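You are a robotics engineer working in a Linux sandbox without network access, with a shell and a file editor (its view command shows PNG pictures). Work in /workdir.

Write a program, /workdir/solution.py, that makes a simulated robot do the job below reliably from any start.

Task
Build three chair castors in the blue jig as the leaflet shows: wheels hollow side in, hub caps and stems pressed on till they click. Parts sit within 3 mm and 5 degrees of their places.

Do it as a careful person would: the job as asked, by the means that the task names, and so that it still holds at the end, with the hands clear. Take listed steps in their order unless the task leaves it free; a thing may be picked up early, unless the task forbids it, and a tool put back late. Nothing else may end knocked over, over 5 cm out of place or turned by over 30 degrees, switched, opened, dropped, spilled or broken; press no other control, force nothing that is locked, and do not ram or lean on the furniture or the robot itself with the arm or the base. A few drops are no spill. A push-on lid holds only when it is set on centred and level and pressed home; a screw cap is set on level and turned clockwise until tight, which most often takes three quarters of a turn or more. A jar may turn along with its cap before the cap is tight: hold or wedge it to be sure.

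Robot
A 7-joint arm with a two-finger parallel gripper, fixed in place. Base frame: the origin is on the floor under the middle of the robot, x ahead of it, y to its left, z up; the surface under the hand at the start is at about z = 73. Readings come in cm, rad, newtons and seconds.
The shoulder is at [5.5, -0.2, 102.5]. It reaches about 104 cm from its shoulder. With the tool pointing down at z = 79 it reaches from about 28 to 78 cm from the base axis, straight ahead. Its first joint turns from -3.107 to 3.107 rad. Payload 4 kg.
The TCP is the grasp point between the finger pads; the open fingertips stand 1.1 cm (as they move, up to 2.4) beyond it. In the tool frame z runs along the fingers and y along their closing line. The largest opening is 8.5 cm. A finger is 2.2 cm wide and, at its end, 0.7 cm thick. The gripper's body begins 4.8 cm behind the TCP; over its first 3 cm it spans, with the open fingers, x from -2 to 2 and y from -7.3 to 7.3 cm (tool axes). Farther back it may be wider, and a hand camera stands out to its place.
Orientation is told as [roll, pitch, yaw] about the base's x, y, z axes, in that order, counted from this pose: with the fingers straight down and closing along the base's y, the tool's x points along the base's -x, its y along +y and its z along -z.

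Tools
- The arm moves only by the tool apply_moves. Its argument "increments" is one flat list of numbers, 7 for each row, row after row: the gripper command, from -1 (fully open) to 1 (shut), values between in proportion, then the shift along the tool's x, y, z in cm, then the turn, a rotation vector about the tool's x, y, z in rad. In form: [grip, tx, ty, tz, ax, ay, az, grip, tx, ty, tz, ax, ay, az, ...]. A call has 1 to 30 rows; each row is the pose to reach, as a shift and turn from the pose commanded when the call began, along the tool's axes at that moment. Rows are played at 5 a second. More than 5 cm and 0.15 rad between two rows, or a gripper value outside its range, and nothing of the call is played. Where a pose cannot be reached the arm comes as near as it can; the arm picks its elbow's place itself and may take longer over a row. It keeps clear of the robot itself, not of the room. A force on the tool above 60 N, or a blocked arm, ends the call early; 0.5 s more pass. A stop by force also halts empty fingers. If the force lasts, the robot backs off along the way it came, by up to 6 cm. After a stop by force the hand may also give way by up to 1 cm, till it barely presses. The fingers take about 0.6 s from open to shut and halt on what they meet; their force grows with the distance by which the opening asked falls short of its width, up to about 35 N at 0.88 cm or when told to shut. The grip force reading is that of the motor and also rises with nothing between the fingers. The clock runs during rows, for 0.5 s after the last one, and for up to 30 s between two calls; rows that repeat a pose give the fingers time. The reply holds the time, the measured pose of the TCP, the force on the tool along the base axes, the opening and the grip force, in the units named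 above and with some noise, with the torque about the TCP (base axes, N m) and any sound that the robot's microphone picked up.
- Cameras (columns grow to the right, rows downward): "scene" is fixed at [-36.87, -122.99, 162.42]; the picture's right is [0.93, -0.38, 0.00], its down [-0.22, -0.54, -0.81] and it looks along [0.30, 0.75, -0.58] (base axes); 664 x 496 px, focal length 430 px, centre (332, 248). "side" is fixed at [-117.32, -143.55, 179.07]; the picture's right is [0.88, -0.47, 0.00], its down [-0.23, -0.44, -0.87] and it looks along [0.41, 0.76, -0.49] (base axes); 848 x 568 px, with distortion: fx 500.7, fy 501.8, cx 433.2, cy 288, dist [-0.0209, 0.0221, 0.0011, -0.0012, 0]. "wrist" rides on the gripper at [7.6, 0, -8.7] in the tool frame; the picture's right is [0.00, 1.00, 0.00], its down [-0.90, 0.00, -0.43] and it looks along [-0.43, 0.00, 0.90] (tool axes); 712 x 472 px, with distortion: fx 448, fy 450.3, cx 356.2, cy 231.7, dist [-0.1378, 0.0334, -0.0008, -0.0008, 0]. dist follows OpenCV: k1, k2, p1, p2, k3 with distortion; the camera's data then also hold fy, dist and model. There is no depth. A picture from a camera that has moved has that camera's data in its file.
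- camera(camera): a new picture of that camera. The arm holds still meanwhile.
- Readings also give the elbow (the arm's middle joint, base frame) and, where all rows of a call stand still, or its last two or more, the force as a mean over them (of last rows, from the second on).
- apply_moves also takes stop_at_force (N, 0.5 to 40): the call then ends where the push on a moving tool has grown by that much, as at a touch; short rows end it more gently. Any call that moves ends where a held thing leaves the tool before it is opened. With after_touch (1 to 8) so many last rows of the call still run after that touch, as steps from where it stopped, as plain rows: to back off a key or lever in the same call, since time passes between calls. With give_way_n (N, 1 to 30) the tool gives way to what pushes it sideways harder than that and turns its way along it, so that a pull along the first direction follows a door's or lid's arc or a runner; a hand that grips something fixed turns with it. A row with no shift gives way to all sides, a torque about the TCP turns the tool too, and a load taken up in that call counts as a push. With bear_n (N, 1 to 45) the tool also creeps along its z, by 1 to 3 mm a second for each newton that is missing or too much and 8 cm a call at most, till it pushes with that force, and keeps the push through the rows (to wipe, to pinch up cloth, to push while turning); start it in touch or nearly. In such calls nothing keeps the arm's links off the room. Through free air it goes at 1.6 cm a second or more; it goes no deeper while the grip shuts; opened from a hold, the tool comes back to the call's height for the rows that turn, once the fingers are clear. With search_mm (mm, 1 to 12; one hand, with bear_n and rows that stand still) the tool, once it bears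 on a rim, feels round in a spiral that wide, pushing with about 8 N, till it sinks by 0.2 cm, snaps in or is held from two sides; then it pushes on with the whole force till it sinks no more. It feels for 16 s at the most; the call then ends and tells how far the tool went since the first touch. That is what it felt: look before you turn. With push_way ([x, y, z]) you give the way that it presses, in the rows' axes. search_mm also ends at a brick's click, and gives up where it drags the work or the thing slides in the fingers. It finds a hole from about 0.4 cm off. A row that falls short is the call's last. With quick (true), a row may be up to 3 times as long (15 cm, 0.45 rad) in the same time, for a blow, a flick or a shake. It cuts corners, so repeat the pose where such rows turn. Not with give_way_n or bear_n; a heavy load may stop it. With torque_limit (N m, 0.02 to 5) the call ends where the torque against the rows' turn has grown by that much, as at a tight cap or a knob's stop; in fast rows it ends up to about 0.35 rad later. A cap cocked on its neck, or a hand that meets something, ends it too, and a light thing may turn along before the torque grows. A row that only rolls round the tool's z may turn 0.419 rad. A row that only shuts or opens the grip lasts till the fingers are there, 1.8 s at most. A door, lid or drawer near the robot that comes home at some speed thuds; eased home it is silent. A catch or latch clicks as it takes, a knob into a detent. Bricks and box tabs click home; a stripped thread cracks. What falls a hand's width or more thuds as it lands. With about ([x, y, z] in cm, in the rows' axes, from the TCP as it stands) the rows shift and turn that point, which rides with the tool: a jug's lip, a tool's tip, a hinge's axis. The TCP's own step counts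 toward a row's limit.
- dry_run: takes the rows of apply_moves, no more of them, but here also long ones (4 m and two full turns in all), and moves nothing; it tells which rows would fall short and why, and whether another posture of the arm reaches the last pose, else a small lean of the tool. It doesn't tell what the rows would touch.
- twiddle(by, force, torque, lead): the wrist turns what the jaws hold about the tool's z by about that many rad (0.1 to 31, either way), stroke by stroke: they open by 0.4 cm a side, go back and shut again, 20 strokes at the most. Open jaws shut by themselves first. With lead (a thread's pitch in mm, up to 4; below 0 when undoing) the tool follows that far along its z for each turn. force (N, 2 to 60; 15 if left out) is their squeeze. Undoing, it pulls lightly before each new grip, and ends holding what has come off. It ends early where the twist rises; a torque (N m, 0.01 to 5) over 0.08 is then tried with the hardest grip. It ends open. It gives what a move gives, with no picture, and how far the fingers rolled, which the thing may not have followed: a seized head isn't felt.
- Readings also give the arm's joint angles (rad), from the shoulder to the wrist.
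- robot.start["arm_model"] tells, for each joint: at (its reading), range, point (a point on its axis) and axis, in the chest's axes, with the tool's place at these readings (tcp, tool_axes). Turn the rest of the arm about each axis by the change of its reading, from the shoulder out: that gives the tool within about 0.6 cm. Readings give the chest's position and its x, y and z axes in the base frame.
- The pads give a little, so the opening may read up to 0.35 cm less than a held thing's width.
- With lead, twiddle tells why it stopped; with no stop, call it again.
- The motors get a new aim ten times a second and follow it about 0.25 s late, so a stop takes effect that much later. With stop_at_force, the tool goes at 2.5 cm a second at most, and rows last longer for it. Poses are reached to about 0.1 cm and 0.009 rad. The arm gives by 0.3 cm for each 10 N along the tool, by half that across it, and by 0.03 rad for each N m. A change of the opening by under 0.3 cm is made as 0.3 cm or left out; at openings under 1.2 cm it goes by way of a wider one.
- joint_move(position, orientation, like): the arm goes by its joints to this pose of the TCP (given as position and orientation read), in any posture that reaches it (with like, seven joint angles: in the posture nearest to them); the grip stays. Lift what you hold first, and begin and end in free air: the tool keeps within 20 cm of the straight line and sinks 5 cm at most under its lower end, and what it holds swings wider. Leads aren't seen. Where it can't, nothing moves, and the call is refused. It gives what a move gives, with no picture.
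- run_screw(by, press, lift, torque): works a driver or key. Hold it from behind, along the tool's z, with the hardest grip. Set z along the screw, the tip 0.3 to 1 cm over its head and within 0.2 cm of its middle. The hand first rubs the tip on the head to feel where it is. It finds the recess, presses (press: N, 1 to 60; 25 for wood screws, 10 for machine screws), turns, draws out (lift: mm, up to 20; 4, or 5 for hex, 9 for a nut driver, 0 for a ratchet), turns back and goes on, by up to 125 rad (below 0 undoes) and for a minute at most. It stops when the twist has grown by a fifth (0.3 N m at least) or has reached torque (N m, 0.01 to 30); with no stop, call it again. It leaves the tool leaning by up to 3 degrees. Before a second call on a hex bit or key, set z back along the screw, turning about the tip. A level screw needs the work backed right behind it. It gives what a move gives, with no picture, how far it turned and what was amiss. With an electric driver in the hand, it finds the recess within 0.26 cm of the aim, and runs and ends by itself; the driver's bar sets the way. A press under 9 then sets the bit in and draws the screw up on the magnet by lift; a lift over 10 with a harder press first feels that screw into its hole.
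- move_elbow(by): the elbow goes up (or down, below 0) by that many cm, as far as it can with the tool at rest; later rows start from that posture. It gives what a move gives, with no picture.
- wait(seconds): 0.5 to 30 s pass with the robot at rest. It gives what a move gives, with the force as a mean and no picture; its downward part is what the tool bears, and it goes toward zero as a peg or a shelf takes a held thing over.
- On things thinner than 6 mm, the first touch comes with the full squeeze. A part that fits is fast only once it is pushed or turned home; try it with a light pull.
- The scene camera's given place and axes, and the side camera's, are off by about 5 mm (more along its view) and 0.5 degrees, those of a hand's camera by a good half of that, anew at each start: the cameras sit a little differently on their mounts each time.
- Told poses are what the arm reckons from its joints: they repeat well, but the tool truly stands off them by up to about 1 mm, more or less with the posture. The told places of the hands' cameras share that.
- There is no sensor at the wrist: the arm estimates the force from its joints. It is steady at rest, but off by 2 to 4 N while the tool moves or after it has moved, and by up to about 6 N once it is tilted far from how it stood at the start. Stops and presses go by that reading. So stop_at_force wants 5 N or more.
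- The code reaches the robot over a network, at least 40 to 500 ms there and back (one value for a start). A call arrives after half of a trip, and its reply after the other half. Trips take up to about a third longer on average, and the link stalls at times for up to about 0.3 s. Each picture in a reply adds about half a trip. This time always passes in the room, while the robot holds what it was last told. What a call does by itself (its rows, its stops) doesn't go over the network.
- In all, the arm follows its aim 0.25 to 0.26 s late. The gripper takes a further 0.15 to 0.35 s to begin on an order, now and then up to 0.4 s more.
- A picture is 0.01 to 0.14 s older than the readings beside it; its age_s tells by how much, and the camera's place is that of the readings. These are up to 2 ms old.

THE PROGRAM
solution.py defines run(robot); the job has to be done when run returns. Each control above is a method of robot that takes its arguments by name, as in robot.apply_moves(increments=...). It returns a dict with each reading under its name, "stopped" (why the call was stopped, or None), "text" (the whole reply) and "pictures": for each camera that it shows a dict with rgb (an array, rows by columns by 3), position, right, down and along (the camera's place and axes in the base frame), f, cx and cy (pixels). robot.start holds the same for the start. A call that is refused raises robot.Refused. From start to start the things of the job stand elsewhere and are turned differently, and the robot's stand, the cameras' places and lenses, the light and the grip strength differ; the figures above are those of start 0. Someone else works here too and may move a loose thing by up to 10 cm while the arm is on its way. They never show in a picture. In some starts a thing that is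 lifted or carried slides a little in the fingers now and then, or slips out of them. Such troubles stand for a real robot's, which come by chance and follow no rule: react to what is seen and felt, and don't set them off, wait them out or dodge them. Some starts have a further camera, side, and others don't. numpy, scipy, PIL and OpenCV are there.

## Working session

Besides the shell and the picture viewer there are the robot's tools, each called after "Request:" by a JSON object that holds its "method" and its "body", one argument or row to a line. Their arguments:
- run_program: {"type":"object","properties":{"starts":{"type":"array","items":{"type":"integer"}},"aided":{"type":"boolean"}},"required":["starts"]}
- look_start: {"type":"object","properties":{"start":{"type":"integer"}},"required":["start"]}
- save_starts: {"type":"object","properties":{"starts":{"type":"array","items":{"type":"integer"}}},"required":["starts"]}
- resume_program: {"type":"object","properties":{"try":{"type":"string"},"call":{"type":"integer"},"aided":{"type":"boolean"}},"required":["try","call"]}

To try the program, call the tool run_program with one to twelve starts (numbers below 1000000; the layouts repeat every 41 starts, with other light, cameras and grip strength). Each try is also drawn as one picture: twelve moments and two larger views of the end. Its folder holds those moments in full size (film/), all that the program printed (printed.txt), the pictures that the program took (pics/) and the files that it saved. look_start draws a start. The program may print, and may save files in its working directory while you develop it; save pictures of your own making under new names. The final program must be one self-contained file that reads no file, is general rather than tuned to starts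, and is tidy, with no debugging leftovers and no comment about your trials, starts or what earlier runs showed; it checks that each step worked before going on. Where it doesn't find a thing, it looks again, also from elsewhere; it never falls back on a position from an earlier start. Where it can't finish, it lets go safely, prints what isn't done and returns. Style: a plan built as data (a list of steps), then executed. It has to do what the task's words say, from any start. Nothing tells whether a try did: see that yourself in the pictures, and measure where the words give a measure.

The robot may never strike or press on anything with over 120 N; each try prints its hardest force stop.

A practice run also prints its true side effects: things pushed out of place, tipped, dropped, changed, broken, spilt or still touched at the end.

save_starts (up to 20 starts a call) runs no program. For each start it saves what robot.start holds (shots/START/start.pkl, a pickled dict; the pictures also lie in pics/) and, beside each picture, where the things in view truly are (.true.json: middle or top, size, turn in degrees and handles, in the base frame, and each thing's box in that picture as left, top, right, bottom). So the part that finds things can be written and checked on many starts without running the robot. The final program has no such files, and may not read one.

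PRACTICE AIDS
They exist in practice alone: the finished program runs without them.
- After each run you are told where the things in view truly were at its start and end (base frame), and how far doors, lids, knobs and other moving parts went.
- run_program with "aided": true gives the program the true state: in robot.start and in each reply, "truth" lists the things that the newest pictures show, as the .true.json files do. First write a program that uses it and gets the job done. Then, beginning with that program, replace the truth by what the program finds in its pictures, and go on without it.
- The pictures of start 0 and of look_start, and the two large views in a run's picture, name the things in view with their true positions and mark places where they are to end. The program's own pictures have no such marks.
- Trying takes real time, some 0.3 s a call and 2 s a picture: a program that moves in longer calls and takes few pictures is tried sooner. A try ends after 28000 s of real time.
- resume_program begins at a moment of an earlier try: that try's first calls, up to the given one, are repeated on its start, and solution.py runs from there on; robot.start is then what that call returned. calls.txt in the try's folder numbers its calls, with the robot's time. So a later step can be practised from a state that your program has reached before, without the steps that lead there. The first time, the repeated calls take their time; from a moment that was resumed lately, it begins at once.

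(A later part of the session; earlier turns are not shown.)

```bash
cd /workdir && cat src/00_head* src/10_shapes* src/20_models* src/25_parts*
```

```text
"""Builds three chair castors in the blue jig, in the order of the leaflet.

Parts are found by their outlines in the hand camera's pictures. Lengths are
in cm, angles in rad, forces in N.
"""
from collections import Counter, namedtuple
from contextlib import suppress
from dataclasses import dataclass
from functools import cache, cached_property
from itertools import chain, islice, product

import cv2
import numpy as np
from scipy.spatial.transform import Rotation

PI = np.pi
UP = np.array([0.0, 0.0, 1.0])


# ---------------------------------------------------------------- geometry

def turn(vector):
    return Rotation.from_rotvec(vector).as_matrix()


def turn_between(a, b):
    """The rotation vector, in the axes a, that takes a to b."""
    return Rotation.from_matrix(a.T @ b).as_rotvec()


def wrap(angle):
    return (angle + PI) % (2 * PI) - PI


def gap(a, b):
    """Distance between two places, seen from above."""
    return float(np.hypot(a[0] - b[0], a[1] - b[1]))


def unit(vector):
    return vector / max(np.linalg.norm(vector), 1e-9)


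def angle_between(a, b):
    return float(np.arctan2(np.linalg.norm(np.cross(a, b)), np.dot(a, b)))


def bearing(vector):
    return float(np.arctan2(vector[1], vector[0]))


@dataclass
class Pose:
    at: np.ndarray
    axes: np.ndarray

    @staticmethod
    def level(at, yaw=0.0):
        return Pose(np.array(at, float), turn(yaw * UP))

    @property
    def yaw(self):
        return bearing(self.axes[:, 0])

    @property
    def lean(self):
        return angle_between(self.axes[:, 2], UP)

    def __call__(self, points):
        return np.asarray(points, float) @ self.axes.T + self.at

    def __matmul__(self, other):
        return Pose(self(other.at), self.axes @ other.axes)

    def inverse(self):
        return Pose(-self.axes.T @ self.at, self.axes.T)

    def shifted(self, by):
        return Pose(self.at + by, self.axes)

    def nudged(self, step):
        """Shifted by step[:3] and turned by step[3:], both in the outer axes."""
        return Pose(self.at + step[:3], turn(step[3:6]) @ self.axes)


FINGERS_DOWN = np.diag([-1.0, 1.0, -1.0])


def hand_down(at, yaw, lean=(0, 0, 0)):
    """A tool pose with the fingers down, then turned about its own axes by lean; the camera looks toward yaw."""
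    return Pose(np.array(at, float), turn(yaw * UP) @ FINGERS_DOWN @ turn(lean))


def heading(tool):
    """The yaw of a tool pose, told by its closing line."""
    return wrap(bearing(tool.axes[:, 1]) - PI / 2)
# ------------------------------------------------------------------ shapes
# A model is a list of shapes. A shape gives points on the edges that a camera
# may see (with their tangents), tells which points it hides from that camera,
# and how far points are from it.

EDGE_SPACING = 0.15
SKIN = 0.02
ALONG_X = turn([0, PI / 2, 0])


def join(pieces):
    return tuple(np.concatenate(column) for column in zip(*pieces))


def line_points(a, b):
    length = np.linalg.norm(b - a)
    count = max(2, int(length / EDGE_SPACING))
    share = (np.arange(count)[:, None] + 0.5) / count
    return a + share * (b - a), np.tile((b - a) / length, (count, 1))


def arc_points(radius, z, span=(0, 2 * PI)):
    count = max(24, int(radius * (span[1] - span[0]) / EDGE_SPACING))
    angle = span[0] + (np.arange(count) + 0.5) / count * (span[1] - span[0])
    cos, sin = np.cos(angle), np.sin(angle)
    return np.stack([radius * cos, radius * sin, 0 * cos + z], 1), np.stack([-sin, cos, 0 * cos], 1)


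class Shape:
    solid = False

    def __init__(self, at, axes, drawn):
        self.frame = Pose(np.array(at, float), np.eye(3) if axes is None else axes)
        self.inward = self.frame.inverse()
        self.drawn = drawn

    def edges(self, eye):
        points, tangents = self.own_edges(self.inward(eye))
        return self.frame(points), tangents @ self.frame.axes.T

    def hides(self, points, eye):
        start = self.inward(points)
        way = self.inward(eye) - start
        enter, leave = self.crossing(start, np.where(np.abs(way) < 1e-9, 1e-9, way))
        return (leave > enter) & (leave > 0) & (enter < 1)

    def distance(self, points):
        beyond = self.beyond(self.inward(points))
        return np.linalg.norm(np.maximum(beyond, 0), axis=1) + np.minimum(beyond.max(1), 0)


class Line(Shape):
    def __init__(self, a, b):
        super().__init__((0, 0, 0), None, True)
        self.ends = np.array([a, b], float)

    def own_edges(self, eye):
        return line_points(*self.ends)


class Arc(Shape):
    def __init__(self, radius, at, axes=None, span=(0, 2 * PI)):
        super().__init__(at, axes, True)
        self.radius, self.span = radius, span

    def own_edges(self, eye):
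        return arc_points(self.radius, 0, self.span)


class Box(Shape):
    def __init__(self, xs, ys, zs, axes=None, drawn=True, solid=True):
        super().__init__((0, 0, 0), axes, drawn)
        self.solid = solid
        self.low, self.high = np.sort(np.array([xs, ys, zs], float), 1).T

    def own_edges(self, eye):
        corners = [np.where([n & 1, n & 2, n & 4], self.high, self.low) for n in range(8)]
        return join(line_points(corners[n], corners[n | bit])
                    for n in range(8) for bit in (1, 2, 4) if not n & bit)

    def crossing(self, start, way):
        a, b = (self.low + SKIN - start) / way, (self.high - SKIN - start) / way
        return np.minimum(a, b).max(1), np.maximum(a, b).min(1)

    def beyond(self, points):
        return np.maximum(self.low - points, points - self.high)

    def surface(self, spacing):
        steps = (np.linspace(low, high, int((high - low) / spacing) + 2) for low, high in zip(self.low, self.high))
        grid = np.stack(np.meshgrid(*steps), -1).reshape(-1, 3)
        return self.frame(grid[self.beyond(grid).max(1) > -1e-6])


class Turned(Shape):
    """A convex shape as from a lathe; its profile lists (radius, z) from the lower end up."""
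    solid = True

    def __init__(self, profile, at=(0, 0, 0), axes=None, drawn=True):
        super().__init__(at, axes, drawn)
        self.profile = np.array(profile, float)
        self.ends = self.profile[[0, -1], 1]
        self.normals = np.array([(0, -1), *np.diff(self.profile, axis=0)[:, ::-1] * [1, -1], (0, 1)])

    def own_edges(self, eye):
        pieces = []
        for n, (radius, z) in enumerate(self.profile):
            points, tangents = arc_points(radius, z)
            to_eye = np.stack([points[:, :2] @ eye[:2] / radius - radius, eye[2] - points[:, 2]], 1)
            below, above = (to_eye @ self.normals[n:n + 2].T > 0).T
            seen = below | above if z in self.ends else below ^ above
            pieces.append((points[seen], tangents[seen]))
        for low, high, normal in zip(self.profile, self.profile[1:], self.normals[1:]):
            cos = (low[0] - normal[1] / normal[0] * (eye[2] - low[1])) / max(np.hypot(*eye[:2]), 1e-9)
            if abs(cos) < 1 and high[1] - low[1] > 2 * EDGE_SPACING:
                for angle in (bearing(eye) - np.arccos(cos), bearing(eye) + np.arccos(cos)):
                    plane = np.array([[np.cos(angle), np.sin(angle), 0], UP])
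                    pieces.append(line_points(low @ plane, high @ plane))
        return join(pieces)

    def crossing(self, start, way):
        a = (self.ends[0] + SKIN - start[:, 2]) / way[:, 2]
        b = (self.ends[1] - SKIN - start[:, 2]) / way[:, 2]
        square = (way[:, :2] ** 2).sum(1)
        middle = -(start[:, :2] * way[:, :2]).sum(1) / square
        outside = ((start[:, :2] ** 2).sum(1) - (self.profile[:, 0].min() - SKIN) ** 2) / square
        half = np.sqrt(np.maximum(middle ** 2 - outside, 0))
        return np.maximum(np.minimum(a, b), middle - half), np.minimum(np.maximum(a, b), middle + half)

    def beyond(self, points):
        return np.stack([np.hypot(points[:, 0], points[:, 1]) - self.profile[:, 0].max(),
                         np.maximum(self.ends[0] - points[:, 2], points[:, 2] - self.ends[1])], 1)


def rod(radius, low, high, **placing):
    return Turned([(radius, low), (radius, high)], **placing)


Thing = namedtuple("Thing", "model pose")


def hidden(points, eye, things):
    mask = np.zeros(len(points), bool)
    for model, pose in things:
        inward = pose.inverse()
        own_points, own_eye = inward(points), inward(eye)
        for shape in model:
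            if shape.solid:
                mask |= shape.hides(own_points, own_eye)
    return mask


def distances(points, things):
    """How far each point is from the nearest of the things."""
    nearest = np.full(len(points), np.inf)
    for model, pose in things:
        own_points = pose.inverse()(points)
        for shape in model:
            if shape.solid:
                nearest = np.minimum(nearest, shape.distance(own_points))
    return nearest
# ------------------------------------------------------------------ models
# The jig's origin is the middle pocket, level with the plate's top; x points
# from the cradles to the pockets. A part's origin is on its axis, at its
# underside; a stem's is on its axis at the front of its collar.

PLATE = 1.2
STATIONS = (-8.5, 0.0, 8.5)
SOCKET = np.array([-5.25, -1.9, 1.04])
BODY_WIDTH = 2.08
AXLE_LENGTH = 6.0
STEM_PIN = 1.8
WHEEL_WIDTH = 1.71
CAP_HEIGHT = 1.01


def jig_model():
    shapes = [Box((-5.56, 3.6), (-13.5, 12.5), (-PLATE, 0))]
    for y in STATIONS:
        cradle = y + SOCKET[1]
        shapes += [Arc(1.225, (0, y, 0)),
                   Box((-5.27, -3.82), (cradle - 1.2, cradle + 1.2), (-0.1, 1.3)),
                   Box((-5.27, -3.82), (cradle - 1.59, cradle - 1.11), (-0.1, 2.155)),
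                   Box((-5.27, -3.82), (cradle + 1.11, cradle + 1.59), (-0.1, 2.155))]
    return shapes


def body_model():
    """The disc and its boss, the block with the socket, the web between them and the hood."""
    hood = np.radians([135.5, 255.5])
    shapes = [rod(2.39, 0.5, 1.58), rod(0.89, 0, BODY_WIDTH), Arc(0.43, (0, 0, BODY_WIDTH)), Arc(0.43, (0, 0, 0)),
              Box((SOCKET[0], -2.98), (-2.93, -0.87), (0, BODY_WIDTH)), Arc(0.465, SOCKET, ALONG_X),
              Box((1.7, 2.9), (-1.35, 1.35), (0.45, 1.63), turn(np.radians(211) * UP), drawn=False)]
    shapes += [Arc(radius, (0, 0, z), span=hood) for radius in (2.84, 3.09) for z in (0, BODY_WIDTH)]
    for angle in hood:
        outward = turn(angle * UP)[:, 0]
        shapes += [Line(radius * outward, radius * outward + BODY_WIDTH * UP) for radius in (2.84, 3.09)]
        shapes += [Line(2.84 * outward + z * UP, 3.09 * outward + z * UP) for z in (0, BODY_WIDTH)]
    return shapes + [Box((2.84, 3.06), (-0.4, 0.4), (0, BODY_WIDTH), turn(angle * UP), drawn=False)
                     for angle in np.linspace(hood[0] + 0.13, hood[1] - 0.13, 8)]


def wheel_model(face):
    """A wheel whose hollow side is at the height face."""
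    return [Turned([(2.65, 0), (2.705, 0.13), (2.705, WHEEL_WIDTH - 0.11), (2.66, WHEEL_WIDTH)]),
            Arc(2.21, (0, 0, face)), Arc(0.4, (0, 0, WHEEL_WIDTH - face))]


JIG = jig_model()
BODY = body_model()
BODY_DISC = BODY[:4]
AXLE = [rod(1.2, 0, 0.5), Turned([(0.4, 0.5), (0.4, AXLE_LENGTH - 0.12), (0.3, AXLE_LENGTH)])]
WHEEL_HOLLOW_UP, WHEEL_HOLLOW_DOWN = wheel_model(WHEEL_WIDTH), wheel_model(0)
CAP = [Turned([(1.2, 0), (1.2, 0.82), (1.06, CAP_HEIGHT)]), Arc(0.42, (0, 0, 0))]
STEM = [Turned([(0.45, 0), (0.45, STEM_PIN - 0.14), (0.34, STEM_PIN)], axes=ALONG_X), rod(0.8, -0.33, 0, axes=ALONG_X),
        rod(0.56, -2.44, -0.33, axes=ALONG_X), Arc(0.575, (-1.96, 0, 0), ALONG_X), Arc(0.575, (-2.11, 0, 0), ALONG_X)]

TRAY_SLOTS = [(0.16, y, 1.62) for y in (-4.5, 0.0, 4.5)]
TRAY = [Box((-2.88, 2.88), (-6.38, 6.38), (0, 1.4), solid=False),
        Box((-2.88, 2.88), (-6.38, 6.38), (0, 0.8), drawn=False),
        *(Box((-2.88, 2.88), ys, (0, 1.4), drawn=False)
          for ys in ((-6.38, -5.45), (-3.55, -0.95), (0.95, 3.55), (5.45, 6.38))),
        *(Line((-0.1, y + side, 1.4), (2.6, y + side, 1.4)) for _, y, _ in TRAY_SLOTS for side in (-0.95, 0.95))]

FULL_OPENING = 8.515
PAD_HALF_WIDTH = 1.1
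PAD_THICKNESS = 0.655
PAD_LENGTH = 3.75


def fingertip(opening):
    """How far the fingertips stand beyond the TCP: each finger swings on a link."""
    return 1.1 + np.sqrt(5.715 ** 2 - (3.65 - (FULL_OPENING - opening) / 2) ** 2) - 4.398


def finger_solids(opening, margin=0.0):
    """The pads and the links behind them, in the tool's axes."""
    tip, inner = fingertip(opening), opening / 2
    layers = [(PAD_HALF_WIDTH, 0.7, 0.0, PAD_LENGTH), (0.8, 1.45, 0.7, PAD_LENGTH),
              (1.4, 2.3, 3.0, 5.0), (1.9, 3.1, 4.2, 7.5)]
    return [Box((-wide - margin, wide + margin), (side * (inner - margin), side * (inner + thick + margin)),
                (tip - top, tip - bottom + margin), drawn=False)
            for side in (-1, 1) for wide, thick, bottom, top in layers]


# Behind the fingers: their linkage, the gripper's body and its plug, the two cameras and the wrist.
HAND_SOLIDS = [Box((-2.1, 2.1), (-7.3, 7.3), (-10.5, -4.8)), Box((-3.8, 3.8), (-4.3, 4.3), (-15, -7.5)),
               Box((-6.5, -3.8), (-3, 3), (-13.5, -9.3)), Box((5, 10), (-2, 2), (-12, -7.8)),
               Box((4, 8.5), (-5, 5), (-18.5, -15)), Box((-4.6, 4.6), (-4.6, 4.6), (-35, -15))]
HAND_POINTS = np.concatenate([box.surface(1.5) for box in HAND_SOLIDS])


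@cache
def finger_points(opening):
    return np.concatenate([box.surface(0.45 if box.high[2] > 0 else 0.9) for box in finger_solids(opening)])


def pad_outline():
    """The edges of the open pads that the hand camera sees best."""
    tip, wide = fingertip(FULL_OPENING), PAD_HALF_WIDTH
    lines = []
    for side in (-1, 1):
        inner, outer = side * FULL_OPENING / 2, side * (FULL_OPENING / 2 + PAD_THICKNESS)
        lines += [Line((-wide, inner, tip - 0.5), (-wide, inner, tip - 3.2)),
                  Line((wide, outer, tip - 0.5), (wide, outer, tip - 3.6)),
                  Line((-0.7, inner, tip - 0.05), (0.7, inner, tip - 0.05)),
                  Line((wide, inner, tip - 0.45), (wide, outer, tip - 0.45))]
    return lines


# A way to hold a part: the point between the fingertips in the part's axes,
# the hand's yaw against the part's (None for any), the width there, and how
# much less it is liked than the best.
Grip = namedtuple("Grip", "tips yaw width cost")


# A way to take a stray part at all: a point between the pads, the closing
# line, the width there, and a cost.
Pinch = namedtuple("Pinch", "point line width cost", defaults=[0])
ALL_ROUND = np.arange(-PI, PI, PI / 12)


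def across(point, width, axes=np.eye(3)):
    """The pinches across a round section."""
    return [Pinch(point, axes @ turn(yaw * UP)[:, 0], width) for yaw in ALL_ROUND[:12]]


def by_faces(radius, z, width, yaws=ALL_ROUND[::3]):
    return [Pinch(turn(yaw * UP) @ (radius, 0, z), UP, width) for yaw in yaws]


def by_ends(middle, axis, length):
    """The pinches along a pin that lies in a narrow place, also askew."""
    return [Pinch(middle, np.cos(skew) * axis + [0, np.sin(skew), 0],
                  length * np.cos(skew) + 1.2 * abs(np.sin(skew)), 1 + 4 * skew ** 2)
            for skew in np.radians([0, 15, -15, 30, -30, 45, -45])]


@dataclass(frozen=True, eq=False)
class Kind:
    """A kind of part. It goes along way to its seat (in a station's axes) and meets its mate entry before it.

    A patch of its colour has about that area and lies round middle. Restings
    are the tilts at which it may be let go, each with a cost for what is then left to do.
    """
    name: str
    model: list
    seat: tuple
    entry: float
    grips: tuple
    pinches: list
    restings: tuple
    colour: str
    area: float
    middle: tuple
    round: bool = True
    way: tuple = (0, 0, -1)

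    def seat_in(self, jig, station):
        return jig @ Pose.level(np.array(self.seat) + [0, STATIONS[station], 0])


USUAL_LEAN = 0.45
REST_TILT = 0.12  # of an axle or a stem that lies on the table
PAST_HOOD = np.radians(15)
BLOCK = (-4.2, SOCKET[1], BODY_WIDTH / 2)
DISC_RESTINGS = ((0, 0), (0.25, 0.4), (0.5, 0.8), (0.7, 1.2), (0.9, 1.8), (1.35, 4.5), (PI / 2, 4), (1.75, 5), (PI, 7))
WHEEL = dict(pinches=across((0, 0, WHEEL_WIDTH / 2), 5.5) + by_faces(2.0, WHEEL_WIDTH / 2, WHEEL_WIDTH),
             restings=DISC_RESTINGS, colour="grey", area=24, middle=(0, 0, WHEEL_WIDTH / 2))

AXLE_PIN = Kind("axle", AXLE, (0, 0, -0.5), 0.5, (Grip((0, 0, 3.4), None, 0.8, 0),),
                pinches=[*across((0, 0, 3.6), 0.8), *across((0, 0, 2.4), 0.8), *across((0, 0, 5.0), 0.8),
                         *by_ends((0, 0, AXLE_LENGTH / 2), turn((0, -REST_TILT, 0))[:, 2], AXLE_LENGTH)],
                restings=((0, 0), (0.15, 0.5), (1.7, 4), (PI, 9)), colour="green", area=3, middle=(0, 0, 0.25))
LOWER_WHEEL = Kind("lower wheel", WHEEL_HOLLOW_UP, (0, 0, 0), 5.5, (Grip((0, 0, 0.3), None, 5.5, 0),), **WHEEL)
CASTOR_BODY = Kind("body", BODY, (0, 0, 1.3), 4.2,
                   (Grip((0, 0, 0.68), PAST_HOOD, 4.8, 0), Grip((0, 0, 0.68), PAST_HOOD + PI, 4.8, 0.4),
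                    Grip((0, 0, 1.68), None, 1.8, 2.0)),
                   pinches=[Pinch((0, 0, BODY_WIDTH / 2), turn(PAST_HOOD * UP)[:, 1], 4.8),
                            Pinch(BLOCK, np.array([0, 1, 0]), BODY_WIDTH), Pinch(BLOCK, UP, BODY_WIDTH),
                            *by_faces(0, BODY_WIDTH / 2, BODY_WIDTH, [0]),
                            *by_faces(1.9, BODY_WIDTH / 2, 1.1, np.radians([-60, -20, 20, 60, 100]))],
                   restings=DISC_RESTINGS, colour="grey", area=28, middle=(0, 0, BODY_WIDTH / 2), round=False)
UPPER_WHEEL = Kind("upper wheel", WHEEL_HOLLOW_DOWN, (0, 0, 2.96), 2.04, (Grip((0, 0, 0.45), None, 5.5, 0),), **WHEEL)
HUB_CAP = Kind("hub cap", CAP, (0, 0, 4.8), 0.7, (Grip((0, 0, 0.2), None, 2.4, 0),),
               pinches=across((0, 0, 0.5), 2.4) + by_faces(0, 0.5, CAP_HEIGHT, [0]),
               restings=DISC_RESTINGS, colour="green", area=4.5, middle=(0, 0, 0.5))
CASTOR_STEM = Kind("stem", STEM, tuple(SOCKET + [0, 0, 1.3]), STEM_PIN,
                   tuple(Grip((-1.47, 0, -0.2), yaw, 1.1, 0) for yaw in (0, PI)),
                   pinches=[*across((-1.6, 0, 0), 1.1, ALONG_X), *across((1.3, 0, 0), 0.9, ALONG_X),
                            *by_ends((-0.32, 0, 0), turn((0, REST_TILT, 0))[:, 0], 4.3)],
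                   restings=((0, 0), (0.5, 1), (1.0, 2)), colour="steel", area=4.5, middle=(-0.4, 0, 0),
                   round=False, way=(1, 0, 0))
KINDS = (AXLE_PIN, LOWER_WHEEL, CASTOR_BODY, UPPER_WHEEL, HUB_CAP, CASTOR_STEM)


@dataclass(eq=False)
class Part:
    """A part and how well the pictures bear it out. A stray one does not lie as they were laid out."""
    kind: Kind
    pose: Pose
    support: float = 1.0
    stray: bool = False

    @property
    def thing(self):
        return Thing(self.kind.model, self.pose)

    @property
    def fallen(self):
        """Whether it has to be set upright before it can be fitted."""
        return self.pose.lean > USUAL_LEAN

    @property
    def outline(self):
        """Points on the edges of its solids."""
        eyes = 50 * np.vstack([np.eye(3), -np.eye(3)])
        return self.pose(np.vstack([shape.edges(eye)[0] for shape in self.kind.model if shape.solid for eye in eyes]))


@dataclass(frozen=True)
class Step:
    kind: Kind
    station: int
    action: object

    def seat(self, jig):
        return self.kind.seat_in(jig, self.station)

    def __str__(self):
        return f"{self.kind.name} of castor {self.station + 1}"
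```

```bash
cd /workdir && cat src/30_vision* src/40_find* src/45_scan*
```

```text
# ------------------------------------------------------------------ vision

CAMERA_ON_TOOL = Pose(np.array([7.635, 0.0, -8.81]),
                      np.array([[0, -0.9026, -0.4305], [1, 0, 0], [0, -0.4305, 0.9026]]))
NO_MOUNT_ERROR = Pose(np.zeros(3), np.eye(3))
DIRECTIONS = 8


class View:
    """A picture and where it was taken from."""

    def __init__(self, picture, mount=NO_MOUNT_ERROR, opening=None):
        self.rgb = np.ascontiguousarray(picture["rgb"])
        self.focal = np.array([picture["f"], picture.get("fy", picture["f"])])
        self.centre = np.array([picture["cx"], picture["cy"]])
        self.lens = np.array(picture.get("dist", np.zeros(5)), float)
        u, _, v = np.linalg.svd(np.stack([picture[axis] for axis in ("right", "down", "along")], 1))
        self.told = Pose(np.array(picture["position"], float), u @ v)
        self.mount = mount
        self.tool = self.told @ CAMERA_ON_TOOL.inverse()
        self.fingers = [] if opening is None else [Thing(finger_solids(opening, 0.08), self.tool)]
        self.tones = cv2.GaussianBlur(16 * np.sqrt(self.rgb.astype(np.float32)), (0, 0), 0.6)

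    @property
    def camera(self):
        return self.told @ self.mount

    def project(self, seen):
        """Pixels of points given in the camera's axes; far off for those outside its view."""
        depth = np.maximum(seen[..., 2], 1e-3)
        x, y = seen[..., 0] / depth, seen[..., 1] / depth
        k1, k2, p1, p2, k3 = self.lens
        r2 = np.minimum(x * x + y * y, 2.0)
        radial = 1 + r2 * (k1 + r2 * (k2 + r2 * k3))
        bent = np.stack([x * radial + 2 * p1 * x * y + p2 * (r2 + 2 * x * x),
                         y * radial + p1 * (r2 + 2 * y * y) + 2 * p2 * x * y], -1)
        return np.where(r2[..., None] < 2.0, self.centre + self.focal * bent, -1e3)

    def pixels(self, points):
        return self.project(self.camera.inverse()(points))

    def inside(self, pixels, border=4):
        return ((pixels > border) & (pixels < np.array(self.rgb.shape[1::-1]) - 1 - border)).all(-1)

    def shows(self, points, things=()):
        return self.inside(self.pixels(points)) & ~hidden(points, self.camera.at, [*self.fingers, *things])

    def colours(self, points):
        """The colours at a grid or a row of points."""
        pixels = self.pixels(points).astype(np.float32)
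        grid = pixels if pixels.ndim == 3 else pixels[None]
        found = cv2.remap(self.rgb, grid[..., 0], grid[..., 1], cv2.INTER_LINEAR)
        return found.reshape(points.shape).astype(np.float32) + 4

    @cached_property
    def faint(self):
        """The contrast below which an edge is lost in the picture's grain."""
        return 1 + 1.5 * float(np.median(np.linalg.norm(np.diff(self.tones[::4], axis=1), axis=2)))

    @cached_property
    def edge_maps(self):
        """For each of some directions across an edge, how surely one runs near each pixel."""
        dx, dy = (cv2.Sobel(self.tones, cv2.CV_32F, *order, scale=1 / 8) for order in ((1, 0), (0, 1)))
        xx, xy, yy = (cv2.GaussianBlur((a * b).sum(2), (0, 0), 0.8) for a, b in ((dx, dx), (dx, dy), (dy, dy)))
        maps = []
        for angle in np.arange(DIRECTIONS) * PI / DIRECTIONS:
            excess = np.sqrt(np.maximum((xx - yy) * np.cos(2 * angle) + 2 * xy * np.sin(2 * angle), 0))
            maps.append(cv2.dilate((excess / (excess + 2 * self.faint)).astype(np.float32), np.ones((2, 2))))
        return np.array(maps)

    def nearest_edges(self, pixels, normals, reach):
        """For each pixel, the offset along its normal to the likeliest edge, and that edge's contrast."""
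        steps = np.arange(-reach - 1.5, reach + 1.6, 0.5)
        across = pixels[:, None] + steps[None, :, None] * normals[:, None]
        profile = 0
        for aside in (-1.5, 0, 1.5):
            spots = (across + aside * (normals[:, ::-1] * [-1, 1])[:, None]).astype(np.float32)
            profile = profile + cv2.remap(self.tones, spots[..., 0], spots[..., 1], cv2.INTER_CUBIC,
                                          borderMode=cv2.BORDER_REPLICATE) / 3
        slope = np.linalg.norm(profile[:, 2:] - profile[:, :-2], axis=2)
        before, here, after, steps = slope[:, :-2], slope[:, 1:-1], slope[:, 2:], steps[2:-2]
        peaks = here * ((here > before) & (here >= after))
        best = np.arange(len(pixels)), (peaks * np.exp(-0.5 * (steps / (0.6 * reach)) ** 2)).argmax(1)
        bend = np.minimum(before[best] - 2 * here[best] + after[best], -1e-6)
        return steps[best[1]] + np.clip(0.25 * (before[best] - after[best]) / bend, -0.3, 0.3), peaks[best]


# A model in a picture: place(x) is its pose in the base frame and camera(x)
# the camera's, for the unknowns x; the things in front may hide some of it.
Sighting = namedtuple("Sighting", "view model place camera in_front")
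Fit = namedtuple("Fit", "pose support shown")


def visible_edges(sighting, x):
    """The model's edge points in view, with their pixels and normals, and their share of those that face it."""
    view, model, place, camera, in_front = sighting
    pose, camera = place(x), camera(x)
    eye = pose.inverse()(camera.at)
    points, tangents = join(shape.edges(eye) for shape in model if shape.drawn)
    facing = ~hidden(points, eye, [Thing(model, NO_MOUNT_ERROR)])
    seen = camera.inverse() @ pose
    pixels = view.project(seen(points))
    along = view.project(seen(points + 0.01 * tangents)) - pixels
    length = np.linalg.norm(along, axis=1)
    keep = facing & view.inside(pixels) & (length > 0.03) & ~hidden(pose(points), camera.at, in_front)
    normals = along[keep, ::-1] * [-1, 1] / length[keep, None]
    return points[keep], pixels[keep], normals, keep.sum() / max(facing.sum(), 1)


def fit_edges(sightings, spread, reaches):
    """Moves the unknowns, each expected within its spread of zero, until the models' edges lie on the pictures'.

    Returns them, the share of the edge points that the pictures bear out, and the share that is in view.
    """
    spread = np.asarray(spread, float)
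    free = np.flatnonzero(spread)
    x = np.zeros(len(spread))
    for reach in reaches:
        misses, slopes, weights, shown = [], [], [], []
        for sighting in sightings:
            points, pixels, normals, share = visible_edges(sighting, x)
            shown.append(share)
            if len(points) < 8:
                continue
            offsets, contrast = sighting.view.nearest_edges(pixels, normals, reach)
            moved = [sighting.view.project((sighting.camera(y).inverse() @ sighting.place(y))(points))
                     for y in x + 1e-4 * np.eye(len(x))[free]]
            slopes.append(np.stack([((p - pixels) * normals).sum(1) / 1e-4 for p in moved], 1))
            misses.append(-offsets)
            weights.append(np.clip((contrast / sighting.view.faint - 1) / 3, 0, 1))
        if not misses:
            return x, 0.0, 0.0
        miss, slope, weight = map(np.concatenate, (misses, slopes, weights))
        stiffness, step = 1 / spread[free] ** 2, np.zeros(len(free))
        for sharpness in (1, 1, 1, 2, 2, 2):
            trust = weight / (1 + ((miss + slope @ step) / (0.25 * reach)) ** 2) ** sharpness
            step = -np.linalg.solve(slope.T @ (trust[:, None] * slope) + np.diag(stiffness),
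                                    slope.T @ (trust * miss) + stiffness * x[free])
        x[free] += step
    support = np.mean((np.abs(miss + slope @ step) < 1.0) * np.minimum(3 * weight, 1))
    return x, float(support), float(np.mean(shown))


ON_TABLE = (0.5, 0.5, 0, 0, 0, 0)
TURNING_ON_TABLE = (0.5, 0.5, 0, 0, 0, 0.2)


def locate(views, model, guess, spread, reaches=(4, 3, 2, 2), in_front=()):
    """The model's pose near the guess; spread is for shifts along and turns about level axes with the guess's yaw."""
    level = Pose.level(guess.at, guess.yaw)
    tilt = level.inverse() @ guess

    def place(x):
        return level @ tilt.nudged(x)

    sightings = [Sighting(view, model, place, lambda x, view=view: view.camera, [*view.fingers, *in_front])
                 for view in views]
    x, support, shown = fit_edges(sightings, spread, reaches)
    return Fit(place(x), support, shown)


def edge_scores(view, model, pose, shifts, in_front=()):
    """How well the picture shows the model's edges at a pose, for each of some small shifts."""
    sighting = Sighting(view, model, lambda x: pose, lambda x: view.camera, [*view.fingers, *in_front])
    *edges, shown = visible_edges(sighting, None)
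    if shown < 0.4:
        return np.zeros(len(shifts))
    points, pixels, normals = (column[::1 + len(column) // 150] for column in edges)
    direction = np.round(np.arctan2(normals[:, 1], normals[:, 0]) * DIRECTIONS / PI).astype(int) % DIRECTIONS
    slopes = (view.pixels(pose(points) + 0.01 * np.eye(3)[:, None]) - pixels) / 0.01
    moved = (pixels + 0.5).astype(np.float32) + np.tensordot(shifts.astype(np.float32), slopes.astype(np.float32), 1)
    _, rows, columns = view.edge_maps.shape
    cells = (direction * rows + moved[..., 1].astype(np.int32)) * columns + moved[..., 0].astype(np.int32)
    return view.edge_maps.take(cells, mode="clip").mean(1)


def shift_grid(within, step=0.1, rise=0.0):
    def steps(most):
        return np.arange(-round(most / step), round(most / step) + 1) * step

    return np.stack(np.meshgrid(steps(within), steps(within), steps(rise)), -1).reshape(-1, 3)


def search(views, model, guesses, shifts, in_front=()):
    """The guesses, each moved by the shift at which the pictures show its edges best; the best first."""
    found = []
    for guess in guesses:
        scores = sum(edge_scores(view, model, guess, shifts, in_front) for view in views)
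        found.append((scores.max(), guess.shifted(shifts[scores.argmax()])))
    return [pose for _, pose in sorted(found, key=lambda item: -item[0])]


def calibrate(views, jig):
    """How the hand camera sits on its mount, and the jig's pose, from views of the jig past the open fingers."""
    def mount(x):
        return NO_MOUNT_ERROR.nudged(x[:6])

    def place(x):
        return jig.nudged(x[6:])

    sightings = []
    for view in views:
        def camera(x, view=view):
            return view.told @ mount(x)

        sightings += [Sighting(view, JIG, place, camera, view.fingers),
                      Sighting(view, pad_outline(), lambda x, view=view: view.tool, camera, [])]
    spread = (0.3, 0.3, 0.3, 0.01, 0.01, 0.01, 1, 1, 1, 0, 0, 0.05)
    x, support, _ = fit_edges(sightings, spread, (24, 18, 14, 10, 6, 4, 3, 2))
    return mount(x), place(x), support


# ----------------------------------------------------------------- finding

class Map:
    """A level square of the room, cut into cells."""

    def __init__(self, middle, half, cell):
        self.middle, self.half, self.cell = np.array(middle, float), half, cell
        steps = np.arange(-half, half, cell)
        x, y = np.meshgrid(steps, steps)
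        self.points = self.middle + np.stack([x, y, 0 * x], -1)

    def place(self, column, row):
        return self.middle + [column * self.cell - self.half, row * self.cell - self.half, 0]

    def read(self, values, points):
        cells = np.round((points[..., :2] - self.middle[:2] + self.half) / self.cell).astype(int)
        cells = np.clip(cells, 0, len(values) - 1)
        return values[cells[..., 1], cells[..., 0]]

    def disc(self, radius):
        size = 2 * int(round(radius / self.cell)) + 1
        return cv2.getStructuringElement(cv2.MORPH_ELLIPSE, (size, size))


def patches(mask, least):
    """The connected patches of a mask with at least so many cells, each as rows of (column, row)."""
    count, labels, stats, _ = cv2.connectedComponentsWithStats(mask.astype(np.uint8))
    return [np.argwhere(labels == n)[:, ::-1].astype(np.float32)
            for n in range(1, count) if stats[n, cv2.CC_STAT_AREA] >= least]


def jig_guesses(view, height):
    """Poses for the jig from blue patches, each with how badly the patch's size fits."""
    area = Map((0, 0, height), 90, 0.3)
    red, green, blue = cv2.split(view.colours(area.points) + 4)
    guesses = []
    for cells in patches((blue > 1.3 * red) & (blue > 1.07 * green), 40 / area.cell ** 2):
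        middle, (width, length), angle = cv2.minAreaRect(cells)
        if width > length:
            width, length, angle = length, width, angle + 90
        misfit = abs(width * area.cell - 9.3) + abs(length * area.cell - 26)
        plate = Pose.level(area.place(*middle), np.radians(angle))
        if plate.axes[:, 0] @ plate.at < 0:
            plate = Pose.level(plate.at, plate.yaw + PI)
        guesses.append((misfit, plate))
    return guesses


def fit_jig(view, plate):
    """The jig's best fit to a blue patch, which may lie either way round."""
    fits = [locate([view], JIG, plate @ Pose.level((0, 0, 0), flip) @ Pose.level((1.0, 0.5, 0)),
                   (1, 1, 1, 0, 0, 0.1), (16, 12, 8, 5, 3, 2)) for flip in (0, PI)]
    return max(fits, key=lambda fit: fit.support)


GOOD_SUPPORT = 0.58
FAIR_SUPPORT = 0.45


def likeliest(options):
    """The part for the best of some fits, each with its kind. One that is half hidden has no support."""
    kind, fit = max(options, key=lambda option: option[1].support)
    return Part(kind, fit.pose, fit.support * (fit.shown > 0.75))


class Scan:
    """What one picture of the hand camera shows on the table."""

    def __init__(self, view, table, table_colour, known=()):
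        self.view, self.table, self.known = view, table, list(known)
        ahead = view.camera.axes[:, 2]
        distance = (table - view.camera.at[2]) / min(ahead[2], -0.5)
        self.area = Map((*(view.camera.at + distance * ahead)[:2], table + 1.0), 0.9 * distance, 0.15)
        points = self.area.points
        tint = np.log(cv2.GaussianBlur(view.colours(points), (0, 0), 1.0) / table_colour).astype(np.float32)
        red, green, blue = cv2.split(tint)
        self.light, self.blue, self.green = tint.mean(2), blue - red, green - (red + blue) / 2
        coarse = points[::4, ::4]
        shown = view.shows(coarse.reshape(-1, 3)).reshape(coarse.shape[:2])
        self.shown = cv2.resize(shown.astype(np.float32), points.shape[:2]) > 0.99
        self.is_green = self.shown & (self.green > 0.17) & (self.green > -0.45 * self.blue - 0.08)
        self.is_wood = self.shown & (self.blue < -0.14) & (self.green < 0.13)
        self.is_grey = self.shown & (self.blue < 0.55) & ~self.is_green & (
            ((self.blue > 0.11) & (self.light < 0.0)) | (self.light < -1.0))
        self.is_bare = self.shown & (np.abs(self.blue) < 0.09) & (np.abs(self.green) < 0.05) & (
            np.abs(self.light + 0.2) < 0.6)
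        self.is_other = self.shown & (self.blue < 0.55) & ~(self.is_bare | self.is_green | self.is_wood)

    def on_table(self, point, yaw=0.0):
        return Pose.level((point[0], point[1], self.table), yaw)

    def fit(self, model, guesses, within, spread):
        guess = search([self.view], model, guesses, shift_grid(within), self.known)[0]
        return locate([self.view], model, guess, spread, in_front=self.known)

    def cast(self, points):
        """Where the camera's rays through the points meet the level of the masks."""
        eye = self.view.camera.at
        return eye + (points - eye) * (eye[2] - self.area.middle[2]) / np.maximum(eye[2] - points[..., 2:], 0.1)

    def behind(self, mask, points):
        return self.area.read(np.pad(mask[1:-1, 1:-1], 1), self.cast(points))

    def share(self, mask, points):
        return float(self.area.read(mask, points).mean())

    def round_spots(self, mask, least, most):
        """The middles of the discs that fit into a mask, with radii between least and most."""
        room = cv2.distanceTransform(mask.astype(np.uint8), cv2.DIST_L2, 5) * self.area.cell
        room = cv2.GaussianBlur(room, (0, 0), 1.5)
        tops = (room >= cv2.dilate(room, self.area.disc(least))) & (room > least) & (room < most)
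        return [self.area.place(*cells.mean(0)) for cells in patches(tops, 1)]

    def closed(self, mask, radius):
        return cv2.morphologyEx(mask.astype(np.uint8), cv2.MORPH_CLOSE, self.area.disc(radius))

    def is_hollow(self, wheel):
        """Whether a wheel's top is shaded differently inside its rim."""
        rim, inside = (self.view.colours(wheel(radius * arc_points(1.0, 0)[0] + WHEEL_WIDTH * UP)).mean(1)
                       for radius in (2.45, 2.0))
        return bool(np.median(np.abs(np.log(rim / inside))) > 0.2)

    def grey_part(self, spot):
        options = [(kind, self.fit(kind.model, [self.on_table(spot)], 0.8, ON_TABLE))
                   for kind in (LOWER_WHEEL, UPPER_WHEEL)]
        del options[self.is_hollow(options[0][1].pose)]
        block = np.array([(x, y, 0) for x in np.arange(-5, -3, 0.4) for y in np.arange(-2.7, -1, 0.4)])
        yaws = [yaw for yaw in np.arange(-PI, PI, 0.05)
                if self.share(self.is_grey, self.on_table(spot, yaw)(block)) > 0.5]
        if yaws:
            hub = search([self.view], BODY_DISC, [self.on_table(spot)], shift_grid(1.0), self.known)[0]
            guesses = [self.on_table(hub.at, yaw) for yaw in yaws]
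            options.append((CASTOR_BODY, self.fit(BODY, guesses, 0.1, TURNING_ON_TABLE)))
        return likeliest(options)

    def green_part(self, spot):
        eye = self.view.camera.at
        options = []
        for kind, height in ((AXLE_PIN, 0.3), (HUB_CAP, 0.5)):
            foot = eye + (spot - eye) * (eye[2] - self.table - height) / (eye[2] - spot[2])
            options.append((kind, self.fit(kind.model, [self.on_table(foot)], 0.4, ON_TABLE)))
        return likeliest(options)

    def parts(self, expected=()):
        """The parts at the coloured spots, and where some are expected."""
        found = []
        for mask, closing, radii, identify, kinds in (
                (self.is_grey, 0.4, (1.7, 3.6), self.grey_part, (LOWER_WHEEL, UPPER_WHEEL, CASTOR_BODY)),
                (self.is_green, 0.6, (0.65, 1.6), self.green_part, (AXLE_PIN, HUB_CAP))):
            spots = self.round_spots(self.closed(mask, closing), *radii)
            hints = [self.cast(part.pose((0, 0, 0.4 * radii[0]))) for part in expected if part.kind in kinds]
            spots += [hint for hint in hints if all(gap(hint, spot) > 0.7 for spot in spots)]
            found += map(identify, spots)
        return [part for part in found if part.support > GOOD_SUPPORT or part.support > FAIR_SUPPORT and any(
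            other.kind is part.kind and gap(other.pose.at, part.pose.at) < 0.3 for other in expected)]

    def coloured_like(self, kind):
        return {"green": self.is_green, "grey": self.is_grey, "steel": self.is_other}[kind.colour]

    def strange_spots(self, kind, parts):
        """The middles of the patches of a kind's colour that none of the parts accounts for."""
        mask, eye = self.coloured_like(kind), self.view.camera.at
        behind = eye + (self.area.points[mask] - eye) * (eye[2] - self.table) / (eye[2] - self.area.middle[2])
        covered = np.zeros(mask.shape, np.uint8)
        covered[mask] = hidden(behind, eye, [part.thing for part in parts if part.kind.colour == kind.colour])
        rest = self.closed(mask & (cv2.dilate(covered, self.area.disc(0.4)) == 0), 0.3)
        rest = cv2.morphologyEx(rest, cv2.MORPH_OPEN, self.area.disc(0.15 * np.sqrt(kind.area)))
        return [self.area.place(*cells.mean(0)) for cells in patches(rest, 0.2 * kind.area / self.area.cell ** 2)
                if len(cells) < 3 * kind.area / self.area.cell ** 2]

    def tray(self):
        for cells in patches(self.closed(self.is_wood, 0.6), 40 / self.area.cell ** 2):
            middle, (width, length), angle = cv2.minAreaRect(cells)
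            if width > length:
                width, length, angle = length, width, angle + 90
            if abs(width * self.area.cell - 6.2) + abs(length * self.area.cell - 13) < 2:
                guesses = [self.on_table(self.area.place(*middle), np.radians(angle) + flip) for flip in (0, PI)]
                fit = self.fit(TRAY, guesses, 0.6, TURNING_ON_TABLE)
                if fit.support > GOOD_SUPPORT and fit.shown > 0.75:
                    return fit.pose
        return None

    def stems(self, tray):
        """The stems in the tray's slots. Steel mirrors the wood at its edges, so its colour has to tell."""
        found, spine = [], [(x, 0, 0) for x in np.arange(-1.5, 1.5, 0.1)]
        for slot in () if tray is None else TRAY_SLOTS:
            fit = locate([self.view], STEM, tray @ Pose.level(slot), (0.1, 0.05, 0, 0, 0, 0.02),
                         in_front=[Thing(TRAY, tray)])
            if fit.shown > 0.5 and fit.support > 0.3 and self.behind(self.is_wood, fit.pose(spine)).mean() < 0.4:
                found.append(Part(CASTOR_STEM, fit.pose, fit.support))
        return found
```

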